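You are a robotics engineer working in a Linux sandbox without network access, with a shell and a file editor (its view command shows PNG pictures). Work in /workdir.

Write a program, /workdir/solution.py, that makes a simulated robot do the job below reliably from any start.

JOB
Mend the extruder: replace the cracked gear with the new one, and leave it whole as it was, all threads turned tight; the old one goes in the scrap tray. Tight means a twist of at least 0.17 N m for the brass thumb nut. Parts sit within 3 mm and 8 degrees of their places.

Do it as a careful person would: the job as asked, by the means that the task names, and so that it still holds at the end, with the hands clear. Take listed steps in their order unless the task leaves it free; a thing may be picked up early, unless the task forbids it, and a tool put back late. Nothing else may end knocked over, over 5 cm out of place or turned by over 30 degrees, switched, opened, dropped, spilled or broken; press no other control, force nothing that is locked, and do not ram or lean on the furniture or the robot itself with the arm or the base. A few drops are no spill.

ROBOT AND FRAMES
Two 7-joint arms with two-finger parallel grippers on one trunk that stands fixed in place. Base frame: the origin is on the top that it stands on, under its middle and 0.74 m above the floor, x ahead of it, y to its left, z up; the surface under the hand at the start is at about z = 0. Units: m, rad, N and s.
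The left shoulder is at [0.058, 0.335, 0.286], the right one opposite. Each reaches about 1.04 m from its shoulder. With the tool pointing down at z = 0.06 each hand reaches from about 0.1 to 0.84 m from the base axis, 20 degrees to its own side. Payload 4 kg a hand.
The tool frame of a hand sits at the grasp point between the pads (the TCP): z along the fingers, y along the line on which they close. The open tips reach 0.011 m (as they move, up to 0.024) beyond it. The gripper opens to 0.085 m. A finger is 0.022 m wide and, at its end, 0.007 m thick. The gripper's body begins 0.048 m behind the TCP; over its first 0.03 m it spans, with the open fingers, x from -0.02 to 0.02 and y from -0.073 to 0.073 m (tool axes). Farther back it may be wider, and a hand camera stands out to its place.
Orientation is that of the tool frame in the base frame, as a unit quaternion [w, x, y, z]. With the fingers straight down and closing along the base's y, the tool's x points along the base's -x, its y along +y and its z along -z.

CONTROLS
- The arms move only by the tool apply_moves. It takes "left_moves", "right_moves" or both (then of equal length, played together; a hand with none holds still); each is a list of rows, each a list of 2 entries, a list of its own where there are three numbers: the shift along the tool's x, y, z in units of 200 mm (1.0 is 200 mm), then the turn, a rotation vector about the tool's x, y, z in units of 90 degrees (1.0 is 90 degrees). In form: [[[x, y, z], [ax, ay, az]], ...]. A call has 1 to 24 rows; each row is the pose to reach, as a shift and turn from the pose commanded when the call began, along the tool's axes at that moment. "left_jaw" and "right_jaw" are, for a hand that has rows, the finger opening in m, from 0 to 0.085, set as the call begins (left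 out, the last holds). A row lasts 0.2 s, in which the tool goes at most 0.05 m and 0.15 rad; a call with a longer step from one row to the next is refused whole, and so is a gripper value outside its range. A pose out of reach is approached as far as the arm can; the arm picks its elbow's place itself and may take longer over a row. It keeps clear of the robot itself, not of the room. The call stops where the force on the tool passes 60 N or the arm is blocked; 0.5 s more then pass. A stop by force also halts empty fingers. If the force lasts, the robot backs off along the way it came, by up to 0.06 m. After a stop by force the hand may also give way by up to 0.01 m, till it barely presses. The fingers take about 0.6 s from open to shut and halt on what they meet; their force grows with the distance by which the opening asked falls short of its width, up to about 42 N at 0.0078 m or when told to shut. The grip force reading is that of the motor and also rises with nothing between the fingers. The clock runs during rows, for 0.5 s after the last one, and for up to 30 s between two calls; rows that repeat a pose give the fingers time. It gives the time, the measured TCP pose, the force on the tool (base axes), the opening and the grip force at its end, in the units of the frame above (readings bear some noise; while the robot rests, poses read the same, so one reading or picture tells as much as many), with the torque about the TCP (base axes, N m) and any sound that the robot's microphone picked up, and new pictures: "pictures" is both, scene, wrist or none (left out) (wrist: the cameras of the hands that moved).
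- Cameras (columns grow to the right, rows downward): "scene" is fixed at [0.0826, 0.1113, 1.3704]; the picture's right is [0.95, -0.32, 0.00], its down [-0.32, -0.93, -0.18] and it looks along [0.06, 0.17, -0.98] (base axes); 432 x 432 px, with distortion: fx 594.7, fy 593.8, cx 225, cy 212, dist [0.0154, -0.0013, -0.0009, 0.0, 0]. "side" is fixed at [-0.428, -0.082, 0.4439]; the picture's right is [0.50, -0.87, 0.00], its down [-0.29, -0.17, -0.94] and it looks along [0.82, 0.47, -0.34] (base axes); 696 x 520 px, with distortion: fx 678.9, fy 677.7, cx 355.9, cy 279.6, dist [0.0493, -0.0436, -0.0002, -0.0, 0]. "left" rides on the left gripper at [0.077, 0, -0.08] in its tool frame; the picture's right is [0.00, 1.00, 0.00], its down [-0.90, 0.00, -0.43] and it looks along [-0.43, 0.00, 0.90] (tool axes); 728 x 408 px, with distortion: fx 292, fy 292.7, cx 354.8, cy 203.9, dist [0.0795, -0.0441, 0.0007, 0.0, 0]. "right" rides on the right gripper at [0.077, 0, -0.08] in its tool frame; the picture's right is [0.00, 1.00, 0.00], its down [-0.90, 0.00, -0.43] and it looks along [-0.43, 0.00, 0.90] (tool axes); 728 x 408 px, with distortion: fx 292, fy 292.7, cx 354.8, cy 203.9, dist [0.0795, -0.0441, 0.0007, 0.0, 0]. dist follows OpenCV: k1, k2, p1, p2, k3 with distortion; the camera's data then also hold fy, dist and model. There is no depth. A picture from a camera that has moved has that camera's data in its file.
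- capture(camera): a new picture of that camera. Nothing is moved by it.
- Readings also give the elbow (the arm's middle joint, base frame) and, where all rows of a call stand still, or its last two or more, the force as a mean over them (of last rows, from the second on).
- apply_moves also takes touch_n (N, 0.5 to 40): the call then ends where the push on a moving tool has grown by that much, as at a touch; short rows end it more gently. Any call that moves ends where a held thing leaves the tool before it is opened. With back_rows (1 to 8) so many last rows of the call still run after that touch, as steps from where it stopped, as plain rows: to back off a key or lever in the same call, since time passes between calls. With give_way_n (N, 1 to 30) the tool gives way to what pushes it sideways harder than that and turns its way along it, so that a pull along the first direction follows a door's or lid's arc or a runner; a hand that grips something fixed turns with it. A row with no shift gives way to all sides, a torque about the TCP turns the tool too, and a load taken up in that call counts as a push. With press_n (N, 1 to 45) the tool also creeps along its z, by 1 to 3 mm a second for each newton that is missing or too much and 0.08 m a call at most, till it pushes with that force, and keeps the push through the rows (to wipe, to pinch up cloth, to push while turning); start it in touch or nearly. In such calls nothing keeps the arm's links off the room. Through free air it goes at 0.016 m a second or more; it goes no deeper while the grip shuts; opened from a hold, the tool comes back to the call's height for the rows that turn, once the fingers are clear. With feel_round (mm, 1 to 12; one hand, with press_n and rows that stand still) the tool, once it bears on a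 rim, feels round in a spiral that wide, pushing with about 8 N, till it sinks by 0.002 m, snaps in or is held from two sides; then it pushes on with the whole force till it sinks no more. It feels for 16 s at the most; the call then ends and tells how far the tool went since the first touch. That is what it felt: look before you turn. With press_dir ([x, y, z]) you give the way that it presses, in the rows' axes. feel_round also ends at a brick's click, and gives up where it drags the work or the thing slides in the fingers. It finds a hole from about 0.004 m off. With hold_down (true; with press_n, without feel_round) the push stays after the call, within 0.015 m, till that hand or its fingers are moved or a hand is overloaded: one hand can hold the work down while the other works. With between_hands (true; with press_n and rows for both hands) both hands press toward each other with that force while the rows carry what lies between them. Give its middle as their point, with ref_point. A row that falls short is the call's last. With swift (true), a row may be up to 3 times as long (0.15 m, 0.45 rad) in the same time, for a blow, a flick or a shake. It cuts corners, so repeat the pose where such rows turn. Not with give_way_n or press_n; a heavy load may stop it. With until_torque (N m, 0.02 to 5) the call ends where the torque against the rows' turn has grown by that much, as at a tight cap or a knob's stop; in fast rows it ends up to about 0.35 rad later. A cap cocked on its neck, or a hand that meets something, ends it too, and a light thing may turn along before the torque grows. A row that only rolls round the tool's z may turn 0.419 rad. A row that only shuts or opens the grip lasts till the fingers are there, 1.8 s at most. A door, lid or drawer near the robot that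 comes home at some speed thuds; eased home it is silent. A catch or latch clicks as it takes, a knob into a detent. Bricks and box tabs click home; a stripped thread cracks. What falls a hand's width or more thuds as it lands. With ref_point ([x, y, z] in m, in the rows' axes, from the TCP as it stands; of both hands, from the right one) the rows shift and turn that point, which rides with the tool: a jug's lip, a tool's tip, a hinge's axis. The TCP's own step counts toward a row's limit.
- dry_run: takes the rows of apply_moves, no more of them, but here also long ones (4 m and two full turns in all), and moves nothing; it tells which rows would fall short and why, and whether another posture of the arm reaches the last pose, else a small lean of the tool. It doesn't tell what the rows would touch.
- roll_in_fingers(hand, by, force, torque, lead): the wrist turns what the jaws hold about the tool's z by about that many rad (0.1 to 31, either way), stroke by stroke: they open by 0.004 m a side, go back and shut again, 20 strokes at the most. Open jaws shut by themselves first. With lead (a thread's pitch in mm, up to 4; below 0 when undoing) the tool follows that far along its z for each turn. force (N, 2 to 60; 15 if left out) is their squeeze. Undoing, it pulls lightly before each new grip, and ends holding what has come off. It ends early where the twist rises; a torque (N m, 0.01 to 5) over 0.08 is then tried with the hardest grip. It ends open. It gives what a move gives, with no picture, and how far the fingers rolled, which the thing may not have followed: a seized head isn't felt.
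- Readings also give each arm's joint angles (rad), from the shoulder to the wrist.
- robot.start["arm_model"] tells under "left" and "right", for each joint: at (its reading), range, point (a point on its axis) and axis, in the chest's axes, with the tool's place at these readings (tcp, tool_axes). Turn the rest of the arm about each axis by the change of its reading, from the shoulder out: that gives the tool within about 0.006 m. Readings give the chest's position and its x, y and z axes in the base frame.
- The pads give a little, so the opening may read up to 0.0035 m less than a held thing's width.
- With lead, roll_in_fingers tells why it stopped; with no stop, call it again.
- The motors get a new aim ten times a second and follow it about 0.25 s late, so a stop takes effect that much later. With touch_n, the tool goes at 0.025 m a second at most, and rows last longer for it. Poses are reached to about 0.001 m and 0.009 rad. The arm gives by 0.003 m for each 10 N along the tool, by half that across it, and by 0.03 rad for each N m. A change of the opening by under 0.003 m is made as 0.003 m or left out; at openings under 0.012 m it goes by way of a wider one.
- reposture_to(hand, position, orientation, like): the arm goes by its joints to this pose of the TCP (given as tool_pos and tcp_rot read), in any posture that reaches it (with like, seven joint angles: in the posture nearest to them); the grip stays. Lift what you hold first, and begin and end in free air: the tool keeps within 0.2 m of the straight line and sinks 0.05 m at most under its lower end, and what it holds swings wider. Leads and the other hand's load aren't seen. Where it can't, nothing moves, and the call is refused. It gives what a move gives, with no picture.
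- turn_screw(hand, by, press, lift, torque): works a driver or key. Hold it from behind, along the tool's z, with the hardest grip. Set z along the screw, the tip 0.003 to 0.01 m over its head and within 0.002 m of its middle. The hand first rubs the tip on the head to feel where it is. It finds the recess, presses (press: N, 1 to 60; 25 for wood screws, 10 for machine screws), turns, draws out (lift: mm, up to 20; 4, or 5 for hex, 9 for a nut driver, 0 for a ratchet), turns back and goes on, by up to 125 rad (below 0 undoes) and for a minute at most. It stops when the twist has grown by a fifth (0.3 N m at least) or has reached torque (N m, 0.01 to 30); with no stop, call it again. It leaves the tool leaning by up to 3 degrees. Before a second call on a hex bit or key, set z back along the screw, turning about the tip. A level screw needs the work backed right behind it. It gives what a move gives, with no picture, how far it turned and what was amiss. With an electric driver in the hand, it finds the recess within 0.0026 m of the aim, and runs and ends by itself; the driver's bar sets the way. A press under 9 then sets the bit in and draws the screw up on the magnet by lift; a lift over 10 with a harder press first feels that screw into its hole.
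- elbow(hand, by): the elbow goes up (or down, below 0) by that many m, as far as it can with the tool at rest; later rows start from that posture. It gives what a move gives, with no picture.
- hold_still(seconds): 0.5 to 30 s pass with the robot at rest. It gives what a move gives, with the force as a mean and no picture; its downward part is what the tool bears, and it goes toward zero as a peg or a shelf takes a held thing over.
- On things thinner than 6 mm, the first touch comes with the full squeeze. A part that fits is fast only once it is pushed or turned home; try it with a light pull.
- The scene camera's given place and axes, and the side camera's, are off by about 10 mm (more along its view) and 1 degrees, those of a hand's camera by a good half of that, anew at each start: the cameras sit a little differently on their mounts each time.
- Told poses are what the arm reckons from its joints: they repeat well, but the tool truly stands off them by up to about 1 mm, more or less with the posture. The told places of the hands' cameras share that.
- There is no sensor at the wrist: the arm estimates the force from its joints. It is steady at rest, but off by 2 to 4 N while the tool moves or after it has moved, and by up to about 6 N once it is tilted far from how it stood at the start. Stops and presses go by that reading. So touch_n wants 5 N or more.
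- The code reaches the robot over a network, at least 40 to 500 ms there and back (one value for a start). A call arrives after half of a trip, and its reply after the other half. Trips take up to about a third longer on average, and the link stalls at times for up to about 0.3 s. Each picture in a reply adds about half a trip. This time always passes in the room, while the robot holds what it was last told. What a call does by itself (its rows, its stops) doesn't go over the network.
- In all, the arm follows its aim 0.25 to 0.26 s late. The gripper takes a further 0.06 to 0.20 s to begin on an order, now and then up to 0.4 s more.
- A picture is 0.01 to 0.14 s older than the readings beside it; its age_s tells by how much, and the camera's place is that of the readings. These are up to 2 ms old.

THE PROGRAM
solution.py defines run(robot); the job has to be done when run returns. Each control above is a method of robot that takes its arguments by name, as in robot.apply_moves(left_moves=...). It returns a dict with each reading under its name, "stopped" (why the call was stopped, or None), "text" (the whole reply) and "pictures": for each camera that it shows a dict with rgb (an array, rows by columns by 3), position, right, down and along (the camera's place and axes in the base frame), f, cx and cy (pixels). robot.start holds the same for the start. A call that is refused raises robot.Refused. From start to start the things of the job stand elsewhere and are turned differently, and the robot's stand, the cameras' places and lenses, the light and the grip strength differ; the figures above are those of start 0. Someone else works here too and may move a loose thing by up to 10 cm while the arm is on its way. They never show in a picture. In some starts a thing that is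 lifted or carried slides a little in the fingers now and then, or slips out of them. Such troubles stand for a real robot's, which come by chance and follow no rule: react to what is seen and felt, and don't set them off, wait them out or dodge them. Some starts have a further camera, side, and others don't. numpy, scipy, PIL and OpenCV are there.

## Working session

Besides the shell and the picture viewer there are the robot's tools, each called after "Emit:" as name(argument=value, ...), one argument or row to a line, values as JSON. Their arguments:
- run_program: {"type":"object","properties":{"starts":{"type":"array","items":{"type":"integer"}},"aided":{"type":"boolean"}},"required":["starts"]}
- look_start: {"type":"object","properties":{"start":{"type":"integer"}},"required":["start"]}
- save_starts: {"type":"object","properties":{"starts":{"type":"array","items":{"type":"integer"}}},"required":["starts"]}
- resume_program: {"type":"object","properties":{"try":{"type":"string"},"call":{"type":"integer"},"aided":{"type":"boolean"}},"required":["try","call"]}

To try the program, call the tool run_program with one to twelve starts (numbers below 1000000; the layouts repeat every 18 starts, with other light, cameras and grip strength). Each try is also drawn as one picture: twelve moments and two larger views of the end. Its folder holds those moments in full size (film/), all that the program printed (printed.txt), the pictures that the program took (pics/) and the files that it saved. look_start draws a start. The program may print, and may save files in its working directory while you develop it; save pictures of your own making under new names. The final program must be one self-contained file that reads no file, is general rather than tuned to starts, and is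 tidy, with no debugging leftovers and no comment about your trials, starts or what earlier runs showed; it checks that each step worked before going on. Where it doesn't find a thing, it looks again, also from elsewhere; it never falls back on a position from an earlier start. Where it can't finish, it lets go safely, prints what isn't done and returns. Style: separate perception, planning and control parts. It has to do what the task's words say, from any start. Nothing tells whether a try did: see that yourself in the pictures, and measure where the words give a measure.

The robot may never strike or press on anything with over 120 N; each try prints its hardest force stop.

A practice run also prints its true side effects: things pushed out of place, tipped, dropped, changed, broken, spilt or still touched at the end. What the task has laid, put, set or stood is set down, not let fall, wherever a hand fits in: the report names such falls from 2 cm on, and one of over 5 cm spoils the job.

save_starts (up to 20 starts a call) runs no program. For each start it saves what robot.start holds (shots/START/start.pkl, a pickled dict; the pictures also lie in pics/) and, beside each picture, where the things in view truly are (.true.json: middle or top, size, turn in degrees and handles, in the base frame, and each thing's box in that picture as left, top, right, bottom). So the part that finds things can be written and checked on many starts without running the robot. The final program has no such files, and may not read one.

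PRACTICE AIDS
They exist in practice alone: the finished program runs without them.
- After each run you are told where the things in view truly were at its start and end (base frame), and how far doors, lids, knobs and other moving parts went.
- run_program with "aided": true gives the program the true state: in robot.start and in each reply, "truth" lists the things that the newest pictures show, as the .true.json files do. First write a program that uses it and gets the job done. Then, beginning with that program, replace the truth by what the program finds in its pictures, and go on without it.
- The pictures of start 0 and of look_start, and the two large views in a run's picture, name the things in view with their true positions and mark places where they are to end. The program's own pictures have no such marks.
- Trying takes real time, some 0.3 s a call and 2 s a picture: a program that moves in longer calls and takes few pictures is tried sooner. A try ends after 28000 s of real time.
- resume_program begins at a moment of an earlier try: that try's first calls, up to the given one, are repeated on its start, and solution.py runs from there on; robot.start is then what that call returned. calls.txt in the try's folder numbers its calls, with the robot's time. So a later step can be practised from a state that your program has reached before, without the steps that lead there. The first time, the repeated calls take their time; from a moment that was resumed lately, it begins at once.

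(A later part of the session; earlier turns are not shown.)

View /workdir/pics/m1.png

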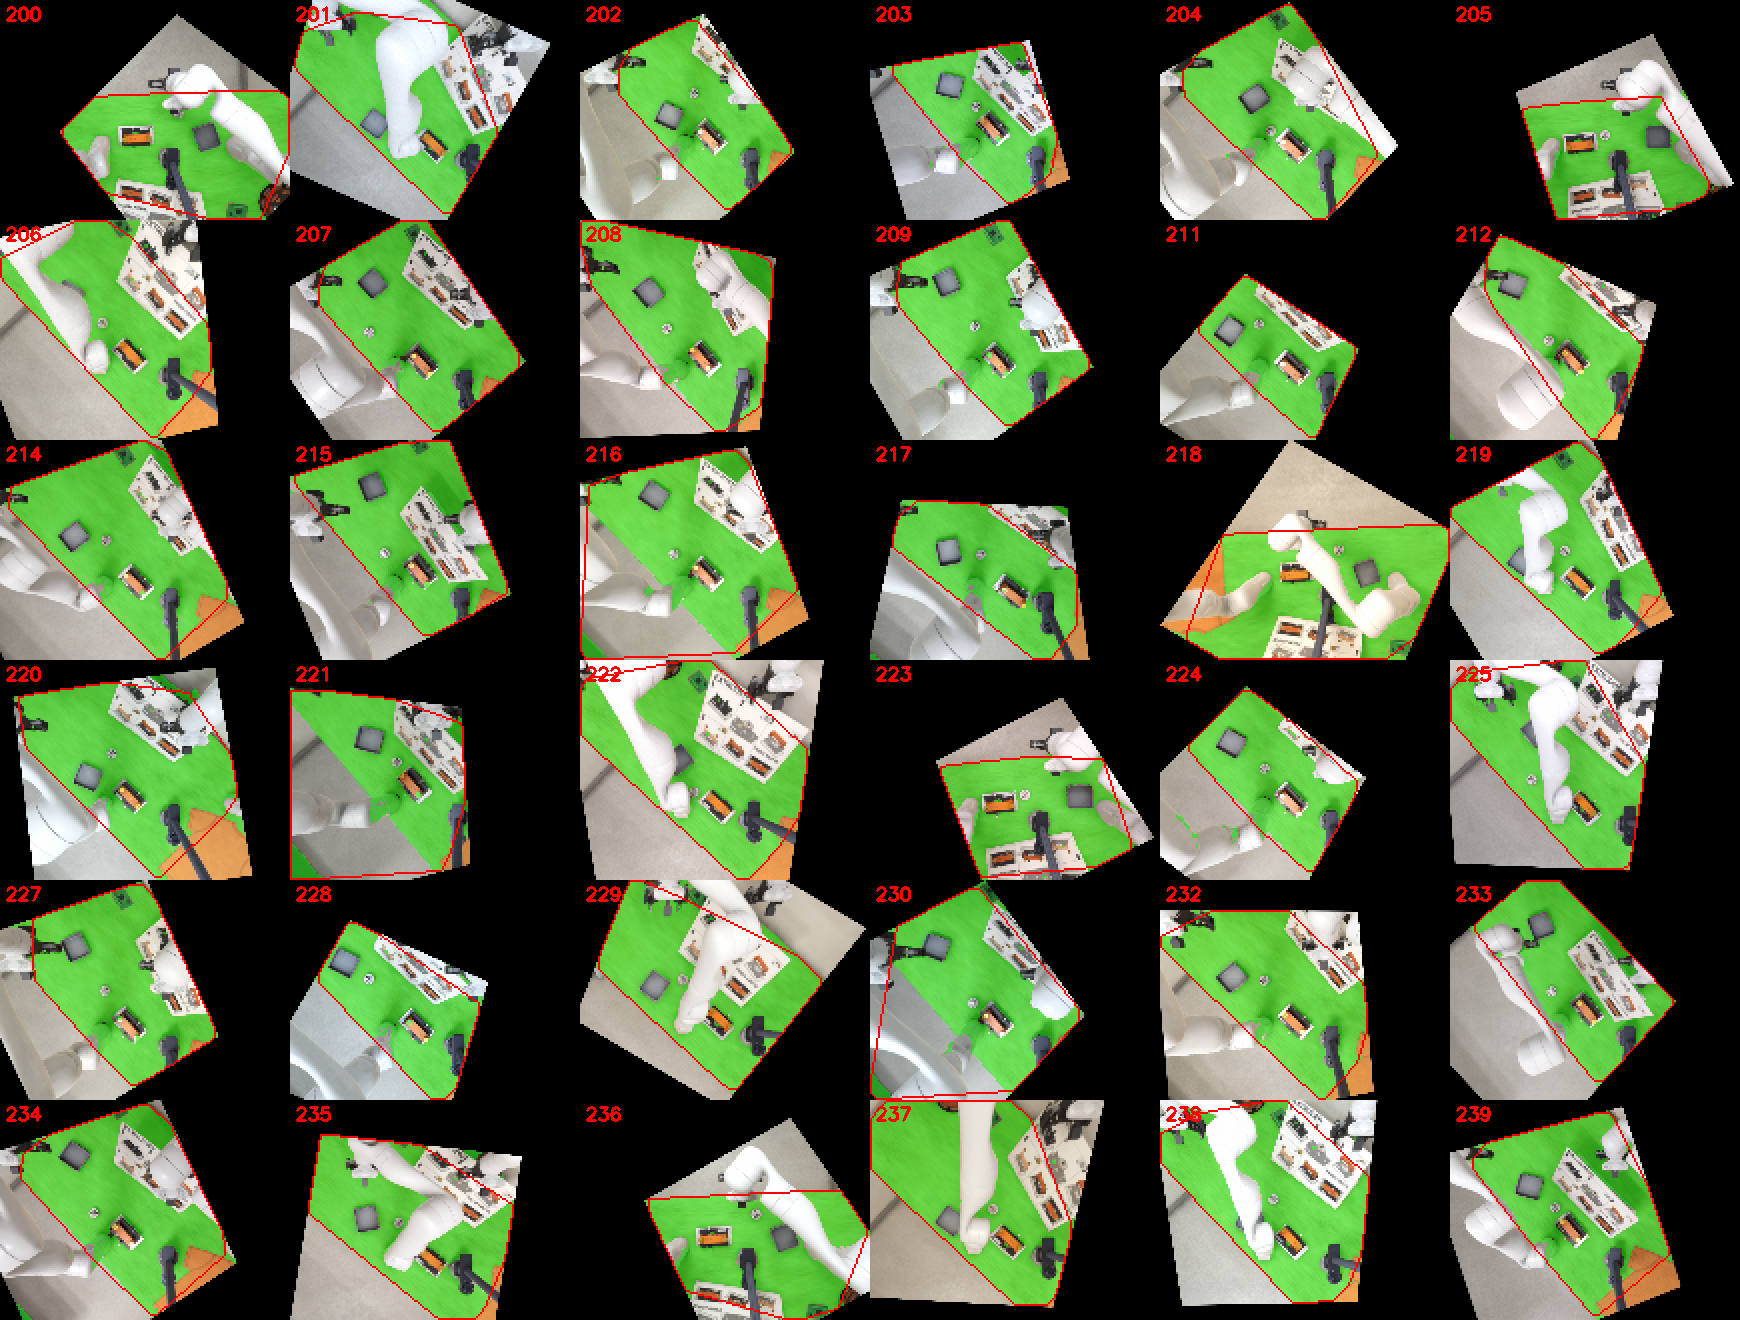

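```bash
cd /workdir/dev; cat t40.py; python t40.py '03*'; python t40.py '02[5-9]*'; head -c 1500 ../runs/034_start118/calls.txt; ls ../runs/034_start118 | grep -v '^[vq][0-9]'
```

```text
from mod import *
import re
for p in sorted(glob.glob('/workdir/runs/%s/log.txt'%(sys.argv[1]))):
    off={}; prev={}
    for l in open(p):
        m=re.match(r'#(\d+) t\S+ ([lr]) (\S+) .*p\[(.*?)\] y(\S+) l(\S+) o(\S+) g(\d+).* q7 (\S+) e(\S+)',l)
        if not m: continue
        s=m.group(2); P=np.array(m.group(4).split(),float); y=float(m.group(5))*DEGREE; ln=float(m.group(6))*DEGREE
        sh=np.array([.06,.33 if s=='l' else -.33,.286]); w=P+0.31*np.sin(ln)*heading(y)+0.31*np.cos(ln)*UP
        d=wrap(float(m.group(9))*(1 if s=='r' else -1)-(y-bearing(w-sh)))
        bend=np.arccos(forearm_direction((w-sh)[None])[0]@(P-w)/.31)/DEGREE
        txt='%s %s %s %s y%s l%s q7 %s e%s off %.2f bend %.0f'%(m.group(1),s,m.group(3),P,m.group(5),m.group(6),m.group(9),m.group(10),d,bend)
        big=abs(d)>1.6
        if big!=off.get(s,False): print(p.split('/')[3],'\n   ','\n    '.join(prev.get(s,[])[-3:]+[txt]))
        off[s]=big; prev.setdefault(s,[]).append(txt)
034_start101 
    708 r descend<set_down<lay_aside [0.2492 0.175  0.0222] y54.1 l-55.3 q7 -0.28 e0.05 off 0.21 bend 65
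    709 r set_jaw<release<set_down [0.2492 0.1749 0.022 ] y54.2 l-55.2 q7 -0.28 e0.05 off 0.21 bend 65
    710 r go<set_down<lay_aside [0.2487 0.1752 0.0933] y54.2 l-55.1 q7 -0.18 e0.05 off 0.31 bend 54
    712 r go<travel<travel_to_any [0.2433 0.1928 0.2003] y-21.0 l0.1 q7 1.02 e-0.16 off 2.62 bend 70
034_start101 
    769 r descend<close_on<pinch [0.2696 0.193  0.0287] y52.8 l15.3 q7 2.59 e-0.11 off 2.82 bend 75
    770 r set_jaw<close_on<pinch [0.2695 0.1933 0.0292] y52.9 l14.7 q7 2.58 e-0.11 off 2.81 bend 74
    771 r ease_up<pinch<recover [0.2701 0.1935 0.099 ] y52.9 l14.8 q7 2.60 e-0.10 off 2.83 bend 82
    774 r go<travel<set_down [0.2528 0.1627 0.0649] y53.1 l-45.0 q7 0.34 e-0.07 off 0.79 bend 39
034_start101 
    776 r descend<set_down<lay_aside [0.2537 0.1627 0.0243] y53.0 l-44.9 q7 0.16 e-0.04 off 0.61 bend 44
    777 r set_jaw<release<set_down [0.2537 0.1627 0.0242] y53.0 l-44.9 q7 0.16 e-0.04 off 0.61 bend 45
    778 r go<set_down<lay_aside [0.2551 0.1617 0.0942] y52.9 l-44.9 q7 0.27 e-0.03 off 0.72 bend 34
    780 r go<travel<travel_to_any [0.2442 0.1749 0.201 ] y-21.3 l0.2 q7 1.36 e-0.06 off 2.95 bend 68
034_start110 
    266 r set_jaw<close_on<pinch [0.1574 0.2839 0.0415] y-74.9 l25.1 q7 -1.80 e0.03 off 0.81 bend 20
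    267 r ease_up<pinch<recover [0.1574 0.2839 0.1113] y-74.9 l25.0 q7 -1.96 e0.05 off 0.65 bend 28
    269 r go<travel<set_down [0.2362 0.235  0.1   ] y0.2 l-20.0 q7 -1.39 e0.07 off 0.05 bend 55
    270 r go<travel<set_down [0.2277 0.3343 0.0851] y59.8 l-54.7 q7 -2.42 e-0.12 off -1.98 bend 35
034_start110 
    273 r set_jaw<release<set_down [0.2271 0.3347 0.0439] y60.1 l-55.0 q7 -2.68 e-0.07 off -2.25 bend 39
    274 r set_down<lay_aside<turn_up [0.2168 0.3174 0.0589] y60.1 l-55.0 q7 -2.69 e-0.07 off -2.24 bend 40
    275 r go<set_down<lay_aside [0.217  0.3167 0.1162] y60.0 l-54.8 q7 -2.60 e-0.06 off -2.15 bend 34
    277 r go<travel<travel_to_any [0.2043 0.2566 0.1759] y21.3 l-2.0 q7 -1.26 e-0.09 off -0.29 bend 71
034_start118 
    186 r set_jaw<release<set_down [0.2959 0.2034 0.0289] y44.7 l-55.1 q7 -0.26 e0.07 off 0.38 bend 54
    187 r set_down<lay_aside<turn_up [0.281  0.1891 0.0434] y44.7 l-55.3 q7 -0.26 e0.07 off 0.41 bend 55
    188 r go<set_down<lay_aside [0.281  0.1885 0.0986] y44.7 l-55.1 q7 -0.16 e0.07 off 0.51 bend 49
    191 r go<travel<travel_to_any [0.2572 0.2615 0.1993] y-20.0 l0.2 q7 1.40 e-0.05 off 3.00 bend 80
034_start118 
    249 r descend<close_on<pinch [0.3044 0.2137 0.0468] y30.3 l10.2 q7 2.30 e-0.10 off 2.87 bend 71
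    250 r set_jaw<close_on<pinch [0.3044 0.214  0.0473] y30.2 l10.1 q7 2.30 e-0.10 off 2.87 bend 71
    251 r ease_up<pinch<recover [0.3047 0.2135 0.1177] y30.3 l10.2 q7 2.31 e-0.09 off 2.88 bend 79
    254 r go<travel<set_down [0.2809 0.1791 0.0686] y31.1 l-55.1 q7 0.03 e0.08 off 1.05 bend 50
034_start118 
    258 r set_jaw<release<set_down [0.2811 0.1794 0.0311] y30.8 l-55.1 q7 -0.02 e0.05 off 1.01 bend 52
    259 r set_down<lay_aside<turn_up [0.2633 0.1688 0.0456] y30.8 l-55.0 q7 0.00 e0.05 off 1.07 bend 53
    260 r go<set_down<lay_aside [0.2633 0.1687 0.0993] y31.0 l-54.8 q7 0.19 e0.05 off 1.26 bend 49
    262 r go<travel<travel_to_any [0.2571 0.2433 0.201 ] y-20.3 l0.2 q7 1.35 e-0.07 off 2.94 bend 77
034_start118 
    320 r descend<close_on<pinch [0.3005 0.1883 0.0453] y16.6 l10.3 q7 2.06 e-0.11 off 2.84 bend 64
    321 r set_jaw<close_on<pinch [0.3002 0.1884 0.0452] y16.6 l9.8 q7 2.06 e-0.11 off 2.84 bend 63
    322 r ease_up<pinch<recover [0.3006 0.1884 0.1157] y16.6 l9.8 q7 2.04 e-0.11 off 2.82 bend 72
    325 r go<travel<set_down [0.2811 0.1793 0.0691] y30.4 l-54.9 q7 0.45 e-0.17 off 1.48 bend 50
034_start118 
    329 r set_jaw<release<set_down [0.2813 0.1797 0.0294] y29.8 l-54.9 q7 0.21 e-0.05 off 1.26 bend 52
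    330 r set_down<lay_aside<turn_up [0.263  0.169  0.0439] y29.7 l-55.2 q7 0.19 e-0.06 off 1.29 bend 53
    331 r go<set_down<lay_aside [0.2632 0.1689 0.0994] y29.9 l-55.0 q7 0.34 e-0.05 off 1.43 bend 50
    333 r go<travel<travel_to_any [0.2565 0.2437 0.1999] y-20.3 l0.2 q7 1.25 e-0.10 off 2.84 bend 77
034_start118 
    391 r descend<close_on<pinch [0.2938 0.1893 0.0446] y12.8 l5.1 q7 1.94 e-0.10 off 2.83 bend 57
    392 r set_jaw<close_on<pinch [0.2939 0.1894 0.0451] y12.9 l4.8 q7 1.94 e-0.10 off 2.83 bend 56
    393 r ease_up<pinch<recover [0.2948 0.1896 0.1152] y12.9 l4.8 q7 1.96 e-0.10 off 2.85 bend 65
    396 r go<travel<set_down [0.2959 0.2029 0.0679] y44.7 l-54.9 q7 0.57 e-0.17 off 1.20 bend 50
034_start118 
    400 r set_jaw<release<set_down [0.2971 0.2034 0.0318] y44.4 l-54.6 q7 0.21 e-0.06 off 0.85 bend 52
    401 r set_down<lay_aside<turn_up [0.2813 0.1888 0.046 ] y44.4 l-54.6 q7 0.19 e-0.07 off 0.87 bend 53
    402 r go<set_down<lay_aside [0.2815 0.1886 0.0985] y44.3 l-54.9 q7 0.29 e-0.06 off 0.97 bend 48
    404 r go<travel<travel_to_any [0.2577 0.2621 0.1998] y-20.0 l0.2 q7 1.30 e-0.08 off 2.90 bend 80
034_start118 
    461 r descend<close_on<pinch [0.3192 0.2212 0.0482] y36.1 l10.2 q7 2.42 e-0.09 off 2.88 bend 75
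    462 r set_jaw<close_on<pinch [0.3191 0.2215 0.0486] y36.3 l9.8 q7 2.42 e-0.09 off 2.88 bend 74
    463 r ease_up<pinch<recover [0.3189 0.2225 0.1181] y36.1 l10.1 q7 2.44 e-0.08 off 2.90 bend 83
    466 r go<travel<set_down [0.28   0.1787 0.0691] y31.0 l-55.2 q7 0.07 e0.06 off 1.09 bend 51
034_start118 
    469 r set_jaw<release<set_down [0.2807 0.1785 0.0312] y30.7 l-54.8 q7 -0.03 e0.06 off 1.00 bend 52
    470 r set_down<lay_aside<turn_up [0.2635 0.1673 0.0458] y30.8 l-54.9 q7 -0.01 e0.06 off 1.06 bend 52
    471 r go<set_down<lay_aside [0.2636 0.1674 0.0994] y30.9 l-54.7 q7 0.16 e0.06 off 1.23 bend 49
    473 r go<travel<travel_to_any [0.2567 0.2425 0.1994] y-20.0 l-0.1 q7 1.36 e-0.06 off 2.95 bend 77
027_start17 
    319 r go<travel<travel_to_any [0.0122 0.1214 0.13  ] y85.5 l-0.1 q7 0.14 e0.07 off 0.32 bend 49
    323 r go<travel<travel_to_any [-0.0117  0.1299  0.1303] y-4.7 l10.0 q7 -1.15 e0.10 off 0.54 bend 48
    327 r go<travel<approach [-0.0312  0.1747  0.1176] y-49.6 l29.8 q7 -1.35 e0.01 off 1.06 bend 22
    328 r descend<drag<recover [-0.0312  0.1751  0.0401] y-49.6 l29.9 q7 -0.77 e-0.01 off 1.64 bend 20
027_start17 
    328 r descend<drag<recover [-0.0312  0.1751  0.0401] y-49.6 l29.9 q7 -0.77 e-0.01 off 1.64 bend 20
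    329 r descend<drag<recover [-0.0314  0.1749  0.0399] y-49.6 l29.9 q7 -0.77 e-0.01 off 1.64 bend 20
    330 r press<drag<recover [-0.072   0.1757  0.0398] y-49.5 l30.2 q7 -0.71 e-0.01 off 1.80 bend 18
    331 r go<drag<recover [-0.0718  0.1752  0.1074] y-49.6 l30.0 q7 -1.36 e0.00 off 1.16 bend 18
029_start7 
    874 r ease_up<pinch<recover [-0.0632  0.2018  0.0994] y-46.6 l30.2 q7 -1.68 e-0.05 off 0.74 bend 22
    876 r go<travel<set_down [0.0744 0.1756 0.2446] y28.9 l-12.6 q7 -1.26 e-0.01 off -0.10 bend 64
    877 r go<travel<set_down [0.2143 0.1498 0.3896] y103.0 l-55.2 q7 1.66 e-0.01 off 0.69 bend 48
    878 r go<travel<set_down [0.2129 0.1485 0.0996] y103.7 l-55.0 q7 3.06 e-0.01 off 2.08 bend 53
029_start7 
    878 r go<travel<set_down [0.2129 0.1485 0.0996] y103.7 l-55.0 q7 3.06 e-0.01 off 2.08 bend 53
    879 r set_jaw<empty_hands<recover [0.2128 0.1485 0.0994] y103.7 l-55.0 q7 3.06 e-0.01 off 2.08 bend 53
    880 r ease_up<empty_hands<recover [0.2127 0.1482 0.1197] y103.7 l-55.0 q7 2.99 e-0.01 off 2.01 bend 51
    882 r go<travel<travel_to_any [0.2238 0.1576 0.2   ] y163.4 l-0.0 q7 1.81 e0.05 off 0.20 bend 66
029_start7 
    1065 l go<retire<ready [0.0631 0.8106 0.3362] y82.6 l1.0 q7 -0.49 e0.18 off 0.61 bend 87
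    1066 l go<retire<ready [0.0598 0.8114 0.3396] y82.7 l-0.4 q7 -0.48 e0.18 off 0.61 bend 85
    1091 l go<travel<approach [0.1432 0.4244 0.3383] y62.9 l-0.5 q7 0.57 e-0.23 off -0.82 bend 87
    1093 l go<travel<approach [0.1761 0.1666 0.3055] y53.0 l0.1 q7 -0.07 e-0.27 off -1.81 bend 75
1 0.9 s apply_moves
2 2.0 s apply_moves
3 2.3 s capture
4 5.2 s elbow
5 5.7 s dry_run
6 8.1 s apply_moves
7 9.7 s elbow
8 12.7 s apply_moves
9 14.3 s elbow
10 14.6 s capture
11 15.2 s dry_run
12 17.6 s apply_moves
13 18.0 s capture
14 18.7 s capture
15 21.0 s dry_run
16 22.6 s apply_moves
17 22.9 s capture
18 23.7 s dry_run
19 25.2 s apply_moves
20 25.5 s capture
21 26.3 s dry_run
22 27.9 s apply_moves
23 28.3 s capture
24 29.1 s dry_run
25 32.5 s apply_moves
26 32.8 s capture
27 33.6 s dry_run
28 37.2 s apply_moves
29 39.4 s elbow
30 39.7 s capture
31 40.5 s dry_run
32 42.3 s apply_moves
33 42.7 s capture
34 49.0 s dry_run
35 50.4 s apply_moves
36 50.7 s dry_run
37 51.0 s dry_run
38 51.4 s dry_run
39 51.7 s dry_run
40 53.7 s apply_moves
41 56.5 s apply_moves
42 60.3 s apply_moves
43 65.7 s apply_moves
44 69.7 s apply_moves
45 73.8 s apply_moves
46 77.6 s apply_moves
47 81.6 s apply_moves
48 86.3 s apply_moves
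49 91.0 s apply_moves
50 94.9 s apply_moves
51 98.9 s apply_moves
52 102.8 s apply_moves
53 106.9 s apply_moves
54 111.2 s apply_moves
55 115.0 s apply_moves
56 119.3 s apply_moves
57 123.2 s apply_moves
58 127.4 s apply_moves
59 131.2 s apply_moves
60 135.5 s apply_moves
61 139.6 s apply_moves
62 143.8 s apply_moves
63 147.7 s apply_moves
64 152.0 s apply_moves
65 155.8 s apply_moves
66 160.1 s apply_moves
67 160.5 s capture
68 161.9 s apply_moves
69 164.0 s apply_moves
70 165.0 s apply_moves
71 166.2 s dry_run
72 168.4 s apply_moves
73 171.2 s apply_moves
74 172.5 s acalls.txt
film
film.png
log.txt
pics
printed.txt
solution.py
space.pkl
state1.gz
state2.gz
state3.gz
state4.gz
state5.gz
state6.gz
state7.gz
```

```bash
cd /workdir/dev; python lg.py 034_start118 160 335 q | cut -c1-210 | grep -v "capture\|search" | head -120
```

```text
(174) sits_at idler bridge 0.00 moved [0. 0. 0.] in hand ERR [-152.1 -37.9 37. ] yaw -66.4 (true tilt 90)
(174) sits_at idler bridge 0.25 moved [-1.1 -0.3 0. ] in hand ERR [-153.3 -38.2 37. ] yaw -67.1 (true tilt 90)
(174) sits_at idler bridge 0.00 moved [0. 0. 0.] in hand ERR [-152.1 -37.9 37. ] yaw -66.4 (true tilt 90)
(174) posture idler bridge 0.86 [166, 170, 174] [0.2685 0.2397 0.0185] tilt 91 low 0.1 ERR [0.5 0.7 0.5] yaw -179.2 (true tilt 90)
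#201 dry travel<travel_to_any<circle | right hand would fall short: row 3, 4, 5, 6, 7 (row 3: joint 7 at its end (1 is at the shoulder); short by 0.002 m and 0.157 rad; another posture of the arm reac
#202 dry travel<travel_to_any<circle | right hand would fall short: row 8, 9, 10, 11, 12, 13, 14 (row 8: joint 6, 7 at its end (1 is at the shoulder); short by 0.001 m and 0.087 rad; another posture o
#203 dry travel<travel_to_any<circle | right hand would fall short: row 9, 10, 11, 12, 13, 14, 15 (row 9: joint 6, 7 at its end (1 is at the shoulder); short by 0.013 m and 0.192 rad; another posture 
#204 dry travel<travel_to_any<circle | right hand would fall short: row 6, 7, 8, 9, 10, 11, 12, 13, 14 (row 6: joint 7 at its end (1 is at the shoulder); short by 0.004 m and 0.052 rad; another postur
#205 dry travel<travel_to_any<circle | right hand would fall short: row 9, 10, 11, 12, 13 (row 9: joint 6, 7 at its end (1 is at the shoulder); short by 0.023 m and 0.14 rad; another posture of the ar
#206 dry travel<travel_to_any<circle | right hand would fall short: row 9, 10, 11, 12, 13, 14, 15, 16, 17, 18, 19, 20 (row 9: joint 6, 7 at its end (1 is at the shoulder); short by 0.008 m and 0.105 r
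#207 dry travel<travel_to_any<circle | right hand would fall short: row 4, 5, 6, 7, 8, 9, 10, 11, 12, 13, 14 (row 4: joint 7 at its end (1 is at the shoulder); short by 0.005 m and 0.0 rad; another po
#208 dry travel<travel_to_any<circle | right hand would fall short: row 13, 14, 15, 16, 17, 18, 19, 20, 21, 22 (row 13: joint 6, 7 at its end (1 is at the shoulder); short by 0.002 m and 0.192 rad; an
#209 dry travel<travel_to_any<circle | right hand would fall short: row 12, 13, 14, 15, 16, 17, 18, 19, 20, 21, 22 (row 12: joint 6, 7 at its end (1 is at the shoulder); short by 0.013 m and 0.07 rad;
(209) TROUBLE Blocked the right hand has no way there
#210 dry travel<travel_to_any<circle | right hand would fall short: row 3, 4, 5, 6, 7 (row 3: joint 7 at its end (1 is at the shoulder); short by 0.002 m and 0.157 rad; another posture of the arm reac
#211 dry travel<travel_to_any<circle | right hand would fall short: row 8, 9, 10, 11, 12, 13, 14 (row 8: joint 6, 7 at its end (1 is at the shoulder); short by 0.001 m and 0.052 rad; another posture o
#212 dry travel<travel_to_any<circle | right hand would fall short: row 9, 10, 11, 12, 13, 14, 15 (row 9: joint 7 at its end (1 is at the shoulder); short by 0.011 m and 0.192 rad; another posture of 
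#213 dry travel<travel_to_any<circle | right hand would fall short: row 5, 6, 7, 8, 9, 10, 11, 12, 13, 14 (row 5: joint 7 at its end (1 is at the shoulder); short by 0.001 m and 0.244 rad; another pos
#214 dry travel<travel_to_any<circle | right hand would fall short: row 8, 9, 10, 11, 12, 13, 14, 15, 16 (row 8: joint 6, 7 at its end (1 is at the shoulder); short by 0.009 m and 0.209 rad; another p
#215 dry travel<travel_to_any<circle | right hand would fall short: row 10, 11, 12, 13, 14, 15, 16, 17 (row 10: joint 6, 7 at its end (1 is at the shoulder); short by 0.002 m and 0.052 rad; another po
#216 dry travel<travel_to_any<circle | right hand would fall short: row 9, 10, 11, 12, 13, 14, 15, 16, 17, 18, 19, 20 (row 9: joint 6, 7 at its end (1 is at the shoulder); short by 0.009 m and 0.192 r
#217 dry travel<travel_to_any<circle | right hand would fall short: row 11, 12, 13, 14, 15, 16, 17, 18, 19, 20, 21 (row 11: joint 6, 7 at its end (1 is at the shoulder); short by 0.002 m and 0.227 rad
#218 dry travel<travel_to_any<circle | right hand would fall short: row 13, 14, 15, 16, 17, 18, 19, 20, 21, 22 (row 13: joint 6, 7 at its end (1 is at the shoulder); short by 0.001 m and 0.192 rad; an
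(218) TROUBLE Blocked the right hand has no way there
#219 dry travel<travel_to_any<circle | right hand would fall short: row 3, 4, 5, 6, 7, 8 (row 3: joint 7 at its end (1 is at the shoulder); short by 0.003 m and 0.14 rad; another posture of the arm re
#220 dry travel<travel_to_any<circle | right hand would fall short: row 7, 8, 9, 10, 11, 12, 13, 14 (row 7: joint 6, 7 at its end (1 is at the shoulder); short by 0.003 m and 0.087 rad; another postur
#221 dry travel<travel_to_any<circle | right hand would fall short: row 11, 12, 13, 14 (row 11: joint 6, 7 at its end (1 is at the shoulder); short by 0.039 m and 0.209 rad; another posture of the arm
#222 dry travel<travel_to_any<circle | right hand would fall short: row 5, 6, 7, 8, 9, 10, 11, 12, 13 (row 5: joint 7 at its end (1 is at the shoulder); short by 0.004 m and 0.0 rad; another posture o
#223 dry travel<travel_to_any<circle | right hand would fall short: row 9, 10, 11, 12, 13, 14, 15, 16 (row 9: joint 6, 7 at its end (1 is at the shoulder); short by 0.008 m and 0.14 rad; another postu
#224 dry travel<travel_to_any<circle | right hand would fall short: row 9, 10, 11, 12, 13, 14, 15, 16, 17, 18 (row 9: joint 6, 7 at its end (1 is at the shoulder); short by 0.02 m and 0.192 rad; anoth
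#225 dry travel<travel_to_any<circle | right hand would fall short: row 11, 12, 13, 14, 15, 16, 17, 18 (row 11: joint 6, 7 at its end (1 is at the shoulder); short by 0.024 m and 0.14 rad; another pos
#226 dry travel<travel_to_any<circle | right hand would fall short: row 11, 12, 13, 14, 15, 16, 17, 18, 19 (row 11: joint 6, 7 at its end (1 is at the shoulder); short by 0.018 m and 0.157 rad; anothe
#227 dry travel<travel_to_any<circle | right hand would fall short: row 13, 14, 15, 16, 17, 18, 19, 20, 21, 22, 23 (row 13: joint 6, 7 at its end (1 is at the shoulder); short by 0.01 m and 0.14 rad; 
(227) TROUBLE Blocked the right hand has no way there
#228 dry travel<travel_to_any<circle | right hand would fall short: row 3, 4, 5 (row 3: joint 7 at its end (1 is at the shoulder); short by 0.002 m and 0.122 rad; another posture of the arm reaches th
#229 dry travel<travel_to_any<circle | right hand would fall short: row 7, 8, 9, 10, 11, 12, 13 (row 7: joint 6, 7 at its end (1 is at the shoulder); short by 0.004 m and 0.105 rad; another posture of
#230 dry travel<travel_to_any<circle | right hand would fall short: row 9, 10, 11, 12, 13 (row 9: joint 6, 7 at its end (1 is at the shoulder); short by 0.009 m and 0.122 rad; another posture of the a
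#231 dry travel<travel_to_any<circle | right hand would fall short: row 10, 11, 12, 13, 14, 15 (row 10: joint 6, 7 at its end (1 is at the shoulder); short by 0.021 m and 0.0 rad; another posture of t
#232 dry travel<travel_to_any<circle | right hand would fall short: row 5, 6, 7, 8, 9, 10, 11, 12 (row 5: joint 7 at its end (1 is at the shoulder); short by 0.001 m and 0.175 rad; another posture of 
#233 dry travel<travel_to_any<circle | right hand would fall short: row 12, 13, 14, 15, 16 (row 12: joint 6, 7 at its end (1 is at the shoulder); short by 0.023 m and 0.0 rad; another posture of the a
#234 dry travel<travel_to_any<circle | right hand would fall short: row 7, 8, 9, 10, 11, 12 (row 7: joint 6, 7 at its end (1 is at the shoulder); short by 0.015 m and 0.122 rad; another posture of the
#235 dry travel<travel_to_any<circle | right hand would fall short: row 10, 11, 12, 13, 14, 15, 16, 17, 18 (row 10: joint 6, 7 at its end (1 is at the shoulder); short by 0.015 m and 0.227 rad; anothe
#236 dry travel<travel_to_any<circle | right hand would fall short: row 12, 13, 14, 15, 16, 17, 18, 19, 20, 21 (row 12: joint 6, 7 at its end (1 is at the shoulder); short by 0.018 m and 0.157 rad; an
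(236) TROUBLE Blocked the right hand has no way there
#237 dry travel<travel_to_any<circle | right hand would fall short: row 3, 4, 5 (row 3: joint 7 at its end (1 is at the shoulder); short by 0.002 m and 0.122 rad; another posture of the arm reaches th
#238 dry travel<travel_to_any<circle | right hand would fall short: row 7, 8, 9, 10, 11, 12, 13 (row 7: joint 6, 7 at its end (1 is at the shoulder); short by 0.003 m and 0.105 rad; another posture of
#239 dry travel<travel_to_any<circle | right hand would fall short: row 9, 10, 11, 12, 13 (row 9: joint 6, 7 at its end (1 is at the shoulder); short by 0.018 m and 0.192 rad; another posture of the a
#240 dry travel<travel_to_any<circle | right hand would fall short: row 5, 6, 7, 8, 9, 10, 11, 12 (row 5: joint 7 at its end (1 is at the shoulder); short by 0.001 m and 0.175 rad; another posture of 
#241 dry travel<travel_to_any<circle | right hand would fall short: row 10, 11, 12, 13, 14, 15 (row 10: joint 6, 7 at its end (1 is at the shoulder); short by 0.02 m and 0.0 rad; another posture of th
#242 dry travel<travel_to_any<circle | right hand would fall short: row 10, 11, 12, 13 (row 10: joint 7 at its end (1 is at the shoulder); short by 0.02 m and 0.035 rad; another posture of the arm rea
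#243 dry travel<travel_to_any<circle | right hand would fall short: row 10, 11, 12, 13, 14, 15 (row 10: joint 7 at its end (1 is at the shoulder); short by 0.023 m and 0.105 rad; another posture of th
#244 dry travel<travel_to_any<circle | right hand would fall short: row 11, 12, 13, 14, 15, 16, 17, 18, 19, 20, 21 (row 11: joint 6, 7 at its end (1 is at the shoulder); short by 0.018 m and 0.157 rad
#245 dry travel<travel_to_any<circle | right hand would fall short: row 10, 11, 12, 13, 14, 15, 16, 17, 18 (row 10: joint 6, 7 at its end (1 is at the shoulder); short by 0.016 m and 0.209 rad; anothe
(245) TROUBLE Blocked the right hand has no way there
(245) TROUBLE Blocked the right hand has no way there
(245) sits_at idler bridge 0.00 moved [0. 0. 0.] in hand ERR [-164.1 -63.9 37. ] yaw -79.4 (true tilt 90)
(245) sits_at idler bridge 0.31 moved [1.7 0.6 0. ] in hand ERR [-162.4 -63.3 37. ] yaw -79.5 (true tilt 90)
(245) posture idler bridge 0.86 [196, 200] [0.2812 0.2652 0.0195] tilt 88 low -0.1 ERR [1.2 0.2 1.5] yaw -179.0 (true tilt 90)
#272 dry travel<travel_to_any<circle | right hand would fall short: row 3, 4, 5, 6, 7 (row 3: joint 7 at its end (1 is at the shoulder); short by 0.001 m and 0.105 rad; another posture of the arm reac
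#273 dry travel<travel_to_any<circle | right hand would fall short: row 9, 10, 11, 12, 13, 14 (row 9: joint 6, 7 at its end (1 is at the shoulder); short by 0.003 m and 0.279 rad; another posture of t
#274 dry travel<travel_to_any<circle | right hand would fall short: row 7, 8, 9, 10, 11, 12, 13, 14, 15 (row 7: joint 6, 7 at its end (1 is at the shoulder); short by 0.001 m and 0.192 rad; another po
#275 dry travel<travel_to_any<circle | right hand would fall short: row 9, 10, 11, 12, 13, 14, 15 (row 9: joint 6, 7 at its end (1 is at the shoulder); short by 0.007 m and 0.14 rad; another posture o
#276 dry travel<travel_to_any<circle | right hand would fall short: row 5, 6, 7, 8, 9, 10, 11, 12, 13, 14 (row 5: joint 7 at its end (1 is at the shoulder); short by 0.001 m and 0.209 rad; another pos
#277 dry travel<travel_to_any<circle | right hand would fall short: row 8, 9, 10, 11, 12, 13, 14, 15, 16, 17 (row 8: joint 6, 7 at its end (1 is at the shoulder); short by 0.005 m and 0.105 rad; anoth
#278 dry travel<travel_to_any<circle | right hand would fall short: row 12, 13, 14, 15, 16, 17, 18, 19 (row 12: joint 6, 7 at its end (1 is at the shoulder); short by 0.012 m and 0.175 rad; another po
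#279 dry travel<travel_to_any<circle | right hand would fall short: row 10, 11, 12, 13, 14, 15, 16, 17, 18, 19, 20 (row 10: joint 6, 7 at its end (1 is at the shoulder); short by 0.005 m and 0.07 rad;
#280 dry travel<travel_to_any<circle | right hand would fall short: row 10, 11, 12, 13, 14, 15, 16, 17, 18, 19 (row 10: joint 6, 7 at its end (1 is at the shoulder); short by 0.008 m and 0.07 rad; ano
(280) TROUBLE Blocked the right hand has no way there
#281 dry travel<travel_to_any<circle | right hand would fall short: row 3, 4, 5, 6, 7 (row 3: joint 7 at its end (1 is at the shoulder); short by 0.001 m and 0.087 rad; another posture of the arm reac
#282 dry travel<travel_to_any<circle | right hand would fall short: row 9, 10, 11, 12, 13, 14 (row 9: joint 6, 7 at its end (1 is at the shoulder); short by 0.004 m and 0.262 rad; another posture of t
#283 dry travel<travel_to_any<circle | right hand would fall short: row 7, 8, 9, 10, 11, 12, 13, 14, 15 (row 7: joint 6, 7 at its end (1 is at the shoulder); short by 0.001 m and 0.192 rad; another po
#284 dry travel<travel_to_any<circle | right hand would fall short: row 5, 6, 7, 8, 9, 10, 11, 12, 13, 14 (row 5: joint 7 at its end (1 is at the shoulder); short by 0.003 m and 0.192 rad; another pos
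#285 dry travel<travel_to_any<circle | right hand would fall short: row 10, 11, 12, 13, 14 (row 10: joint 6, 7 at its end (1 is at the shoulder); short by 0.035 m and 0.14 rad; another posture of the 
#286 dry travel<travel_to_any<circle | right hand would fall short: row 8, 9, 10, 11, 12, 13, 14, 15, 16, 17, 18 (row 8: joint 6, 7 at its end (1 is at the shoulder); short by 0.009 m and 0.105 rad; a
#287 dry travel<travel_to_any<circle | right hand would fall short: row 12, 13, 14, 15, 16, 17, 18, 19, 20, 21 (row 12: joint 6, 7 at its end (1 is at the shoulder); short by 0.022 m and 0.227 rad; an
#288 dry travel<travel_to_any<circle | right hand would fall short: row 9, 10, 11, 12, 13, 14, 15 (row 9: joint 6, 7 at its end (1 is at the shoulder); short by 0.031 m and 0.209 rad; another posture 
#289 dry travel<travel_to_any<circle | right hand would fall short: row 10, 11, 12, 13, 14, 15, 16, 17, 18, 19, 20, 21, 22, 23, 24 (row 10: joint 6, 7 at its end (1 is at the shoulder); short by 0.011
(289) TROUBLE Blocked the right hand has no way there
#290 dry travel<travel_to_any<circle | right hand would fall short: row 3, 4, 5, 6 (row 3: joint 7 at its end (1 is at the shoulder); short by 0.003 m and 0.07 rad; another posture of the arm reaches 
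#291 dry travel<travel_to_any<circle | right hand would fall short: row 7, 8, 9, 10, 11, 12, 13, 14 (row 7: joint 6, 7 at its end (1 is at the shoulder); short by 0.002 m and 0.087 rad; another postur
#292 dry travel<travel_to_any<circle | right hand would fall short: row 9, 10, 11, 12, 13, 14 (row 9: joint 6, 7 at its end (1 is at the shoulder); short by 0.005 m and 0.07 rad; another posture of th
#293 dry travel<travel_to_any<circle | right hand would fall short: row 5, 6, 7, 8, 9, 10, 11, 12, 13 (row 5: joint 7 at its end (1 is at the shoulder); short by 0.001 m and 0.14 rad; another posture 
#294 dry travel<travel_to_any<circle | right hand would fall short: row 9, 10, 11, 12, 13 (row 9: joint 6, 7 at its end (1 is at the shoulder); short by 0.006 m and 0.262 rad; another posture of the a
#295 dry travel<travel_to_any<circle | right hand would fall short: row 10, 11, 12, 13, 14, 15 (row 10: joint 6, 7 at its end (1 is at the shoulder); short by 0.022 m and 0.017 rad; another posture of
#296 dry travel<travel_to_any<circle | right hand would fall short: row 10, 11, 12, 13, 14, 15, 16, 17 (row 10: joint 6, 7 at its end (1 is at the shoulder); short by 0.024 m and 0.262 rad; another po
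#297 dry travel<travel_to_any<circle | right hand would fall short: row 11, 12, 13, 14, 15, 16, 17, 18, 19, 20, 21, 22 (row 11: joint 6, 7 at its end (1 is at the shoulder); short by 0.013 m and 0.14 
#298 dry travel<travel_to_any<circle | right hand would fall short: row 13, 14, 15, 16, 17, 18, 19, 20, 21, 22, 23, 24 (row 13: joint 6, 7 at its end (1 is at the shoulder); short by 0.002 m and 0.157
(298) TROUBLE Blocked the right hand has no way there
#299 dry travel<travel_to_any<circle | right hand would fall short: row 3, 4, 5, 6, 7, 8 (row 3: joint 7 at its end (1 is at the shoulder); short by 0.001 m and 0.052 rad; another posture of the arm r
#300 dry travel<travel_to_any<circle | right hand would fall short: row 8, 9, 10, 11, 12, 13, 14 (row 8: joint 6, 7 at its end (1 is at the shoulder); short by 0.004 m and 0.175 rad; another posture o
#301 dry travel<travel_to_any<circle | right hand would fall short: row 10, 11, 12, 13, 14, 15 (row 10: joint 6, 7 at its end (1 is at the shoulder); short by 0.005 m and 0.209 rad; another posture of
#302 dry travel<travel_to_any<circle | right hand would fall short: row 8, 9, 10, 11, 12, 13 (row 8: joint 7 at its end (1 is at the shoulder); short by 0.016 m and 0.175 rad; another posture of the a
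#303 dry travel<travel_to_any<circle | right hand would fall short: row 5, 6, 7, 8, 9, 10, 11, 12, 13, 14, 15 (row 5: joint 7 at its end (1 is at the shoulder); short by 0.002 m and 0.192 rad; another
#304 dry travel<travel_to_any<circle | right hand would fall short: row 7, 8, 9, 10, 11, 12, 13, 14, 15, 16, 17, 18 (row 7: joint 6, 7 at its end (1 is at the shoulder); short by 0.005 m and 0.07 rad;
#305 dry travel<travel_to_any<circle | right hand would fall short: row 13, 14, 15, 16, 17, 18, 19, 20 (row 13: joint 6, 7 at its end (1 is at the shoulder); short by 0.025 m and 0.175 rad; another po
#306 dry travel<travel_to_any<circle | right hand would fall short: row 10, 11, 12, 13, 14, 15, 16, 17, 18, 19, 20 (row 10: joint 6, 7 at its end (1 is at the shoulder); short by 0.008 m and 0.192 rad
#307 dry travel<travel_to_any<circle | right hand would fall short: row 6, 7, 8, 9, 10, 11, 12, 13, 14, 15 (row 6: joint 7 at its end (1 is at the shoulder); short by 0.008 m and 0.14 rad; another pos
(307) TROUBLE Blocked the right hand has no way there
#308 dry travel<travel_to_any<circle | right hand would fall short: row 3, 4, 5, 6, 7, 8, 9 (row 3: joint 7 at its end (1 is at the shoulder); short by 0.004 m and 0.157 rad; another posture of the ar
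#309 dry travel<travel_to_any<circle | right hand would fall short: row 7, 8, 9, 10, 11, 12, 13, 14 (row 7: joint 6, 7 at its end (1 is at the shoulder); short by 0.007 m and 0.175 rad; another postur
#310 dry travel<travel_to_any<circle | right hand would fall short: row 9, 10, 11, 12, 13, 14, 15 (row 9: joint 6, 7 at its end (1 is at the shoulder); short by 0.005 m and 0.157 rad; another posture 
#311 dry travel<travel_to_any<circle | right hand would fall short: row 9, 10, 11, 12, 13, 14 (row 9: joint 6, 7 at its end (1 is at the shoulder); short by 0.004 m and 0.244 rad; another posture of t
#312 dry travel<travel_to_any<circle | right hand would fall short: row 7, 8, 9, 10, 11, 12, 13, 14, 15 (row 7: joint 7 at its end (1 is at the shoulder); short by 0.013 m and 0.209 rad; another postu
#313 dry travel<travel_to_any<circle | right hand would fall short: row 8, 9, 10, 11, 12, 13, 14, 15, 16, 17, 18 (row 8: joint 6, 7 at its end (1 is at the shoulder); short by 0.004 m and 0.035 rad; a
#314 dry travel<travel_to_any<circle | right hand would fall short: row 13, 14, 15, 16, 17, 18, 19, 20, 21, 22, 23 (row 13: joint 6, 7 at its end (1 is at the shoulder); short by 0.004 m and 0.209 rad
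#315 dry travel<travel_to_any<circle | right hand would fall short: row 9, 10, 11, 12, 13, 14, 15, 16, 17 (row 9: joint 6, 7 at its end (1 is at the shoulder); short by 0.006 m and 0.035 rad; another 
#316 dry travel<travel_to_any<circle | right hand would fall short: row 9, 10, 11, 12, 13, 14, 15, 16 (row 9: joint 6, 7 at its end (1 is at the shoulder); short by 0.018 m and 0.175 rad; another post
(316) TROUBLE Blocked the right hand has no way there
(316) TROUBLE Blocked the right hand has no way there
(316) sits_at idler bridge 0.00 moved [0. 0. 0.] in hand ERR [-172.1 -41.9 37. ] yaw -67.4 (true tilt 90)
(316) sits_at idler bridge 0.33 moved [ 1. -0.7 0. ] in hand ERR [-171.2 -42.6 37. ] yaw -66.9 (true tilt 90)
(316) posture idler bridge 0.85 [267, 271] [0.2899 0.2435 0.0185] tilt 89 low -0.1 ERR [1.9 0.5 0.5] yaw 179.9 (true tilt 90)
```

```bash
cd /workdir; grep -E '^#(17[6-9]|18[0-9]) t' runs/034_start118/log.txt | cut -c1-200; grep -hE 'posture' runs/034_start118/log.txt runs/034_start101/log.txt runs/034_start110/log.txt | cut -c1-150 | head -40
```

```text
#176 t420.9 r go<travel<approach n9 {'right_jaw': 0.025} p[0.2836 0.214  0.1229] y88.3 l7.5 o0.0252 g0 F[-1.5, -1.7, -0.7] q7 0.34 e-0.00  
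#177 t423.6 r go<travel<approach n9 {'right_jaw': 0.025} p[0.282  0.1842 0.1165] y16.7 l15.3 o0.0252 g0 F[-0.8, -1.8, -0.3] q7 -0.62 e0.02  
#178 t427.4 r descend<close_on<pinch n15 {'touch_n': 6} p[0.2811 0.1862 0.0461] y16.8 l14.6 o0.0252 g0 F[-0.3, -0.4, -0.8] q7 -0.58 e0.03  
#179 t428.9 r set_jaw<close_on<pinch n1 {'right_jaw': 0.0} p[0.2812 0.186  0.0458] y16.8 l14.6 o0.0140 g33 F[-0.3, -0.3, -0.7] q7 -0.58 e0.03  
#180 t432.8 r ease_up<pinch<recover n15 {'touch_n': 13} p[0.2814 0.1858 0.1155] y16.8 l14.6 o0.0140 g32 F[-0.7, -1.5, -2.1] q7 -0.61 e0.02  
#182 t437.3 r go<travel<set_down n10  p[0.2947 0.2028 0.0688] y45.0 l-54.8 o0.0140 g33 F[-0.1, -2.1, -1.2] q7 -0.43 e0.12  
#183 t438.9 elbow tuck_elbow<go<travel n0 {'hand': 'right', 'by': 0.3} p[0.2952 0.2032 0.0688] y44.8 l-54.7 o0.0140 g33 F[-0.4, -1.3, -0.3] q7 -0.21 e0.08  
#184 t441.8 r descend<set_down<lay_aside n10 {'touch_n': 6} p[0.2966 0.2038 0.0291] y44.9 l-55.1 o0.0140 g33 F[0.4, -3.0, 0.7] q7 -0.26 e0.07 STOP row 10: touch 
#185 t443.2 r descend<set_down<lay_aside n2 {'touch_n': 6} p[0.2959 0.2035 0.0292] y44.8 l-55.1 o0.0140 g33 F[0.0, -2.1, -0.1] q7 -0.26 e0.07 STOP row 2: touch 
#186 t444.4 r set_jaw<release<set_down n1 {'right_jaw': 0.025} p[0.2959 0.2034 0.0289] y44.7 l-55.1 o0.0252 g0 F[-0.6, -2.6, 0.0] q7 -0.26 e0.07  
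#187 t446.4 r set_down<lay_aside<turn_up n6  p[0.281  0.1891 0.0434] y44.7 l-55.3 o0.0252 g0 F[0.2, -3.4, -0.1] q7 -0.26 e0.07  
#188 t447.6 r go<set_down<lay_aside n2  p[0.281  0.1885 0.0986] y44.7 l-55.1 o0.0252 g0 F[1.0, -2.7, -0.1] q7 -0.16 e0.07  
#189 t449.6 elbow tuck_elbow<travel<travel_to_any n0 {'hand': 'right', 'by': 0.3} p[0.2813 0.1892 0.0984] y45.2 l-55.1 o0.0252 g0 F[0.0, -2.6, 1.5] q7 -0.03 e0.04  
#38 dry try_out<reach_nut<take_off | right hand would fall short: row 21 (row 21: the arm would meet the other arm; short by 0.0 m and 0.052 rad; no c
   posture idler bridge 1.00 [142, 145, 148] [0.2249 0.2519 0.017 ] tilt 180 low 0.0 ERR [0.9 0.9 0. ] yaw 0.0 (true tilt 180)
   posture idler bridge 0.86 [166, 170, 174] [0.2685 0.2397 0.0185] tilt 91 low 0.1 ERR [0.5 0.7 0.5] yaw -179.2 (true tilt 90)
#201 dry travel<travel_to_any<circle | right hand would fall short: row 3, 4, 5, 6, 7 (row 3: joint 7 at its end (1 is at the shoulder); short by 0.00
#202 dry travel<travel_to_any<circle | right hand would fall short: row 8, 9, 10, 11, 12, 13, 14 (row 8: joint 6, 7 at its end (1 is at the shoulder);
#203 dry travel<travel_to_any<circle | right hand would fall short: row 9, 10, 11, 12, 13, 14, 15 (row 9: joint 6, 7 at its end (1 is at the shoulder)
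#204 dry travel<travel_to_any<circle | right hand would fall short: row 6, 7, 8, 9, 10, 11, 12, 13, 14 (row 6: joint 7 at its end (1 is at the shoulde
#205 dry travel<travel_to_any<circle | right hand would fall short: row 9, 10, 11, 12, 13 (row 9: joint 6, 7 at its end (1 is at the shoulder); short 
#206 dry travel<travel_to_any<circle | right hand would fall short: row 9, 10, 11, 12, 13, 14, 15, 16, 17, 18, 19, 20 (row 9: joint 6, 7 at its end (1
#207 dry travel<travel_to_any<circle | right hand would fall short: row 4, 5, 6, 7, 8, 9, 10, 11, 12, 13, 14 (row 4: joint 7 at its end (1 is at the s
#208 dry travel<travel_to_any<circle | right hand would fall short: row 13, 14, 15, 16, 17, 18, 19, 20, 21, 22 (row 13: joint 6, 7 at its end (1 is at
#209 dry travel<travel_to_any<circle | right hand would fall short: row 12, 13, 14, 15, 16, 17, 18, 19, 20, 21, 22 (row 12: joint 6, 7 at its end (1 i
#210 dry travel<travel_to_any<circle | right hand would fall short: row 3, 4, 5, 6, 7 (row 3: joint 7 at its end (1 is at the shoulder); short by 0.00
#211 dry travel<travel_to_any<circle | right hand would fall short: row 8, 9, 10, 11, 12, 13, 14 (row 8: joint 6, 7 at its end (1 is at the shoulder);
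#212 dry travel<travel_to_any<circle | right hand would fall short: row 9, 10, 11, 12, 13, 14, 15 (row 9: joint 7 at its end (1 is at the shoulder); s
#213 dry travel<travel_to_any<circle | right hand would fall short: row 5, 6, 7, 8, 9, 10, 11, 12, 13, 14 (row 5: joint 7 at its end (1 is at the shou
#214 dry travel<travel_to_any<circle | right hand would fall short: row 8, 9, 10, 11, 12, 13, 14, 15, 16 (row 8: joint 6, 7 at its end (1 is at the sh
#215 dry travel<travel_to_any<circle | right hand would fall short: row 10, 11, 12, 13, 14, 15, 16, 17 (row 10: joint 6, 7 at its end (1 is at the sho
#216 dry travel<travel_to_any<circle | right hand would fall short: row 9, 10, 11, 12, 13, 14, 15, 16, 17, 18, 19, 20 (row 9: joint 6, 7 at its end (1
#217 dry travel<travel_to_any<circle | right hand would fall short: row 11, 12, 13, 14, 15, 16, 17, 18, 19, 20, 21 (row 11: joint 6, 7 at its end (1 i
#218 dry travel<travel_to_any<circle | right hand would fall short: row 13, 14, 15, 16, 17, 18, 19, 20, 21, 22 (row 13: joint 6, 7 at its end (1 is at
#219 dry travel<travel_to_any<circle | right hand would fall short: row 3, 4, 5, 6, 7, 8 (row 3: joint 7 at its end (1 is at the shoulder); short by 0
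#220 dry travel<travel_to_any<circle | right hand would fall short: row 7, 8, 9, 10, 11, 12, 13, 14 (row 7: joint 6, 7 at its end (1 is at the shoulde
#221 dry travel<travel_to_any<circle | right hand would fall short: row 11, 12, 13, 14 (row 11: joint 6, 7 at its end (1 is at the shoulder); short by
#222 dry travel<travel_to_any<circle | right hand would fall short: row 5, 6, 7, 8, 9, 10, 11, 12, 13 (row 5: joint 7 at its end (1 is at the shoulder
#223 dry travel<travel_to_any<circle | right hand would fall short: row 9, 10, 11, 12, 13, 14, 15, 16 (row 9: joint 6, 7 at its end (1 is at the shoul
#224 dry travel<travel_to_any<circle | right hand would fall short: row 9, 10, 11, 12, 13, 14, 15, 16, 17, 18 (row 9: joint 6, 7 at its end (1 is at t
#225 dry travel<travel_to_any<circle | right hand would fall short: row 11, 12, 13, 14, 15, 16, 17, 18 (row 11: joint 6, 7 at its end (1 is at the sho
#226 dry travel<travel_to_any<circle | right hand would fall short: row 11, 12, 13, 14, 15, 16, 17, 18, 19 (row 11: joint 6, 7 at its end (1 is at the
#227 dry travel<travel_to_any<circle | right hand would fall short: row 13, 14, 15, 16, 17, 18, 19, 20, 21, 22, 23 (row 13: joint 6, 7 at its end (1 i
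#228 dry travel<travel_to_any<circle | right hand would fall short: row 3, 4, 5 (row 3: joint 7 at its end (1 is at the shoulder); short by 0.002 m an
#229 dry travel<travel_to_any<circle | right hand would fall short: row 7, 8, 9, 10, 11, 12, 13 (row 7: joint 6, 7 at its end (1 is at the shoulder); 
#230 dry travel<travel_to_any<circle | right hand would fall short: row 9, 10, 11, 12, 13 (row 9: joint 6, 7 at its end (1 is at the shoulder); short 
#231 dry travel<travel_to_any<circle | right hand would fall short: row 10, 11, 12, 13, 14, 15 (row 10: joint 6, 7 at its end (1 is at the shoulder); 
#232 dry travel<travel_to_any<circle | right hand would fall short: row 5, 6, 7, 8, 9, 10, 11, 12 (row 5: joint 7 at its end (1 is at the shoulder); s
#233 dry travel<travel_to_any<circle | right hand would fall short: row 12, 13, 14, 15, 16 (row 12: joint 6, 7 at its end (1 is at the shoulder); shor
#234 dry travel<travel_to_any<circle | right hand would fall short: row 7, 8, 9, 10, 11, 12 (row 7: joint 6, 7 at its end (1 is at the shoulder); shor
#235 dry travel<travel_to_any<circle | right hand would fall short: row 10, 11, 12, 13, 14, 15, 16, 17, 18 (row 10: joint 6, 7 at its end (1 is at the
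#236 dry travel<travel_to_any<circle | right hand would fall short: row 12, 13, 14, 15, 16, 17, 18, 19, 20, 21 (row 12: joint 6, 7 at its end (1 is at
#237 dry travel<travel_to_any<circle | right hand would fall short: row 3, 4, 5 (row 3: joint 7 at its end (1 is at the shoulder); short by 0.002 m an
```

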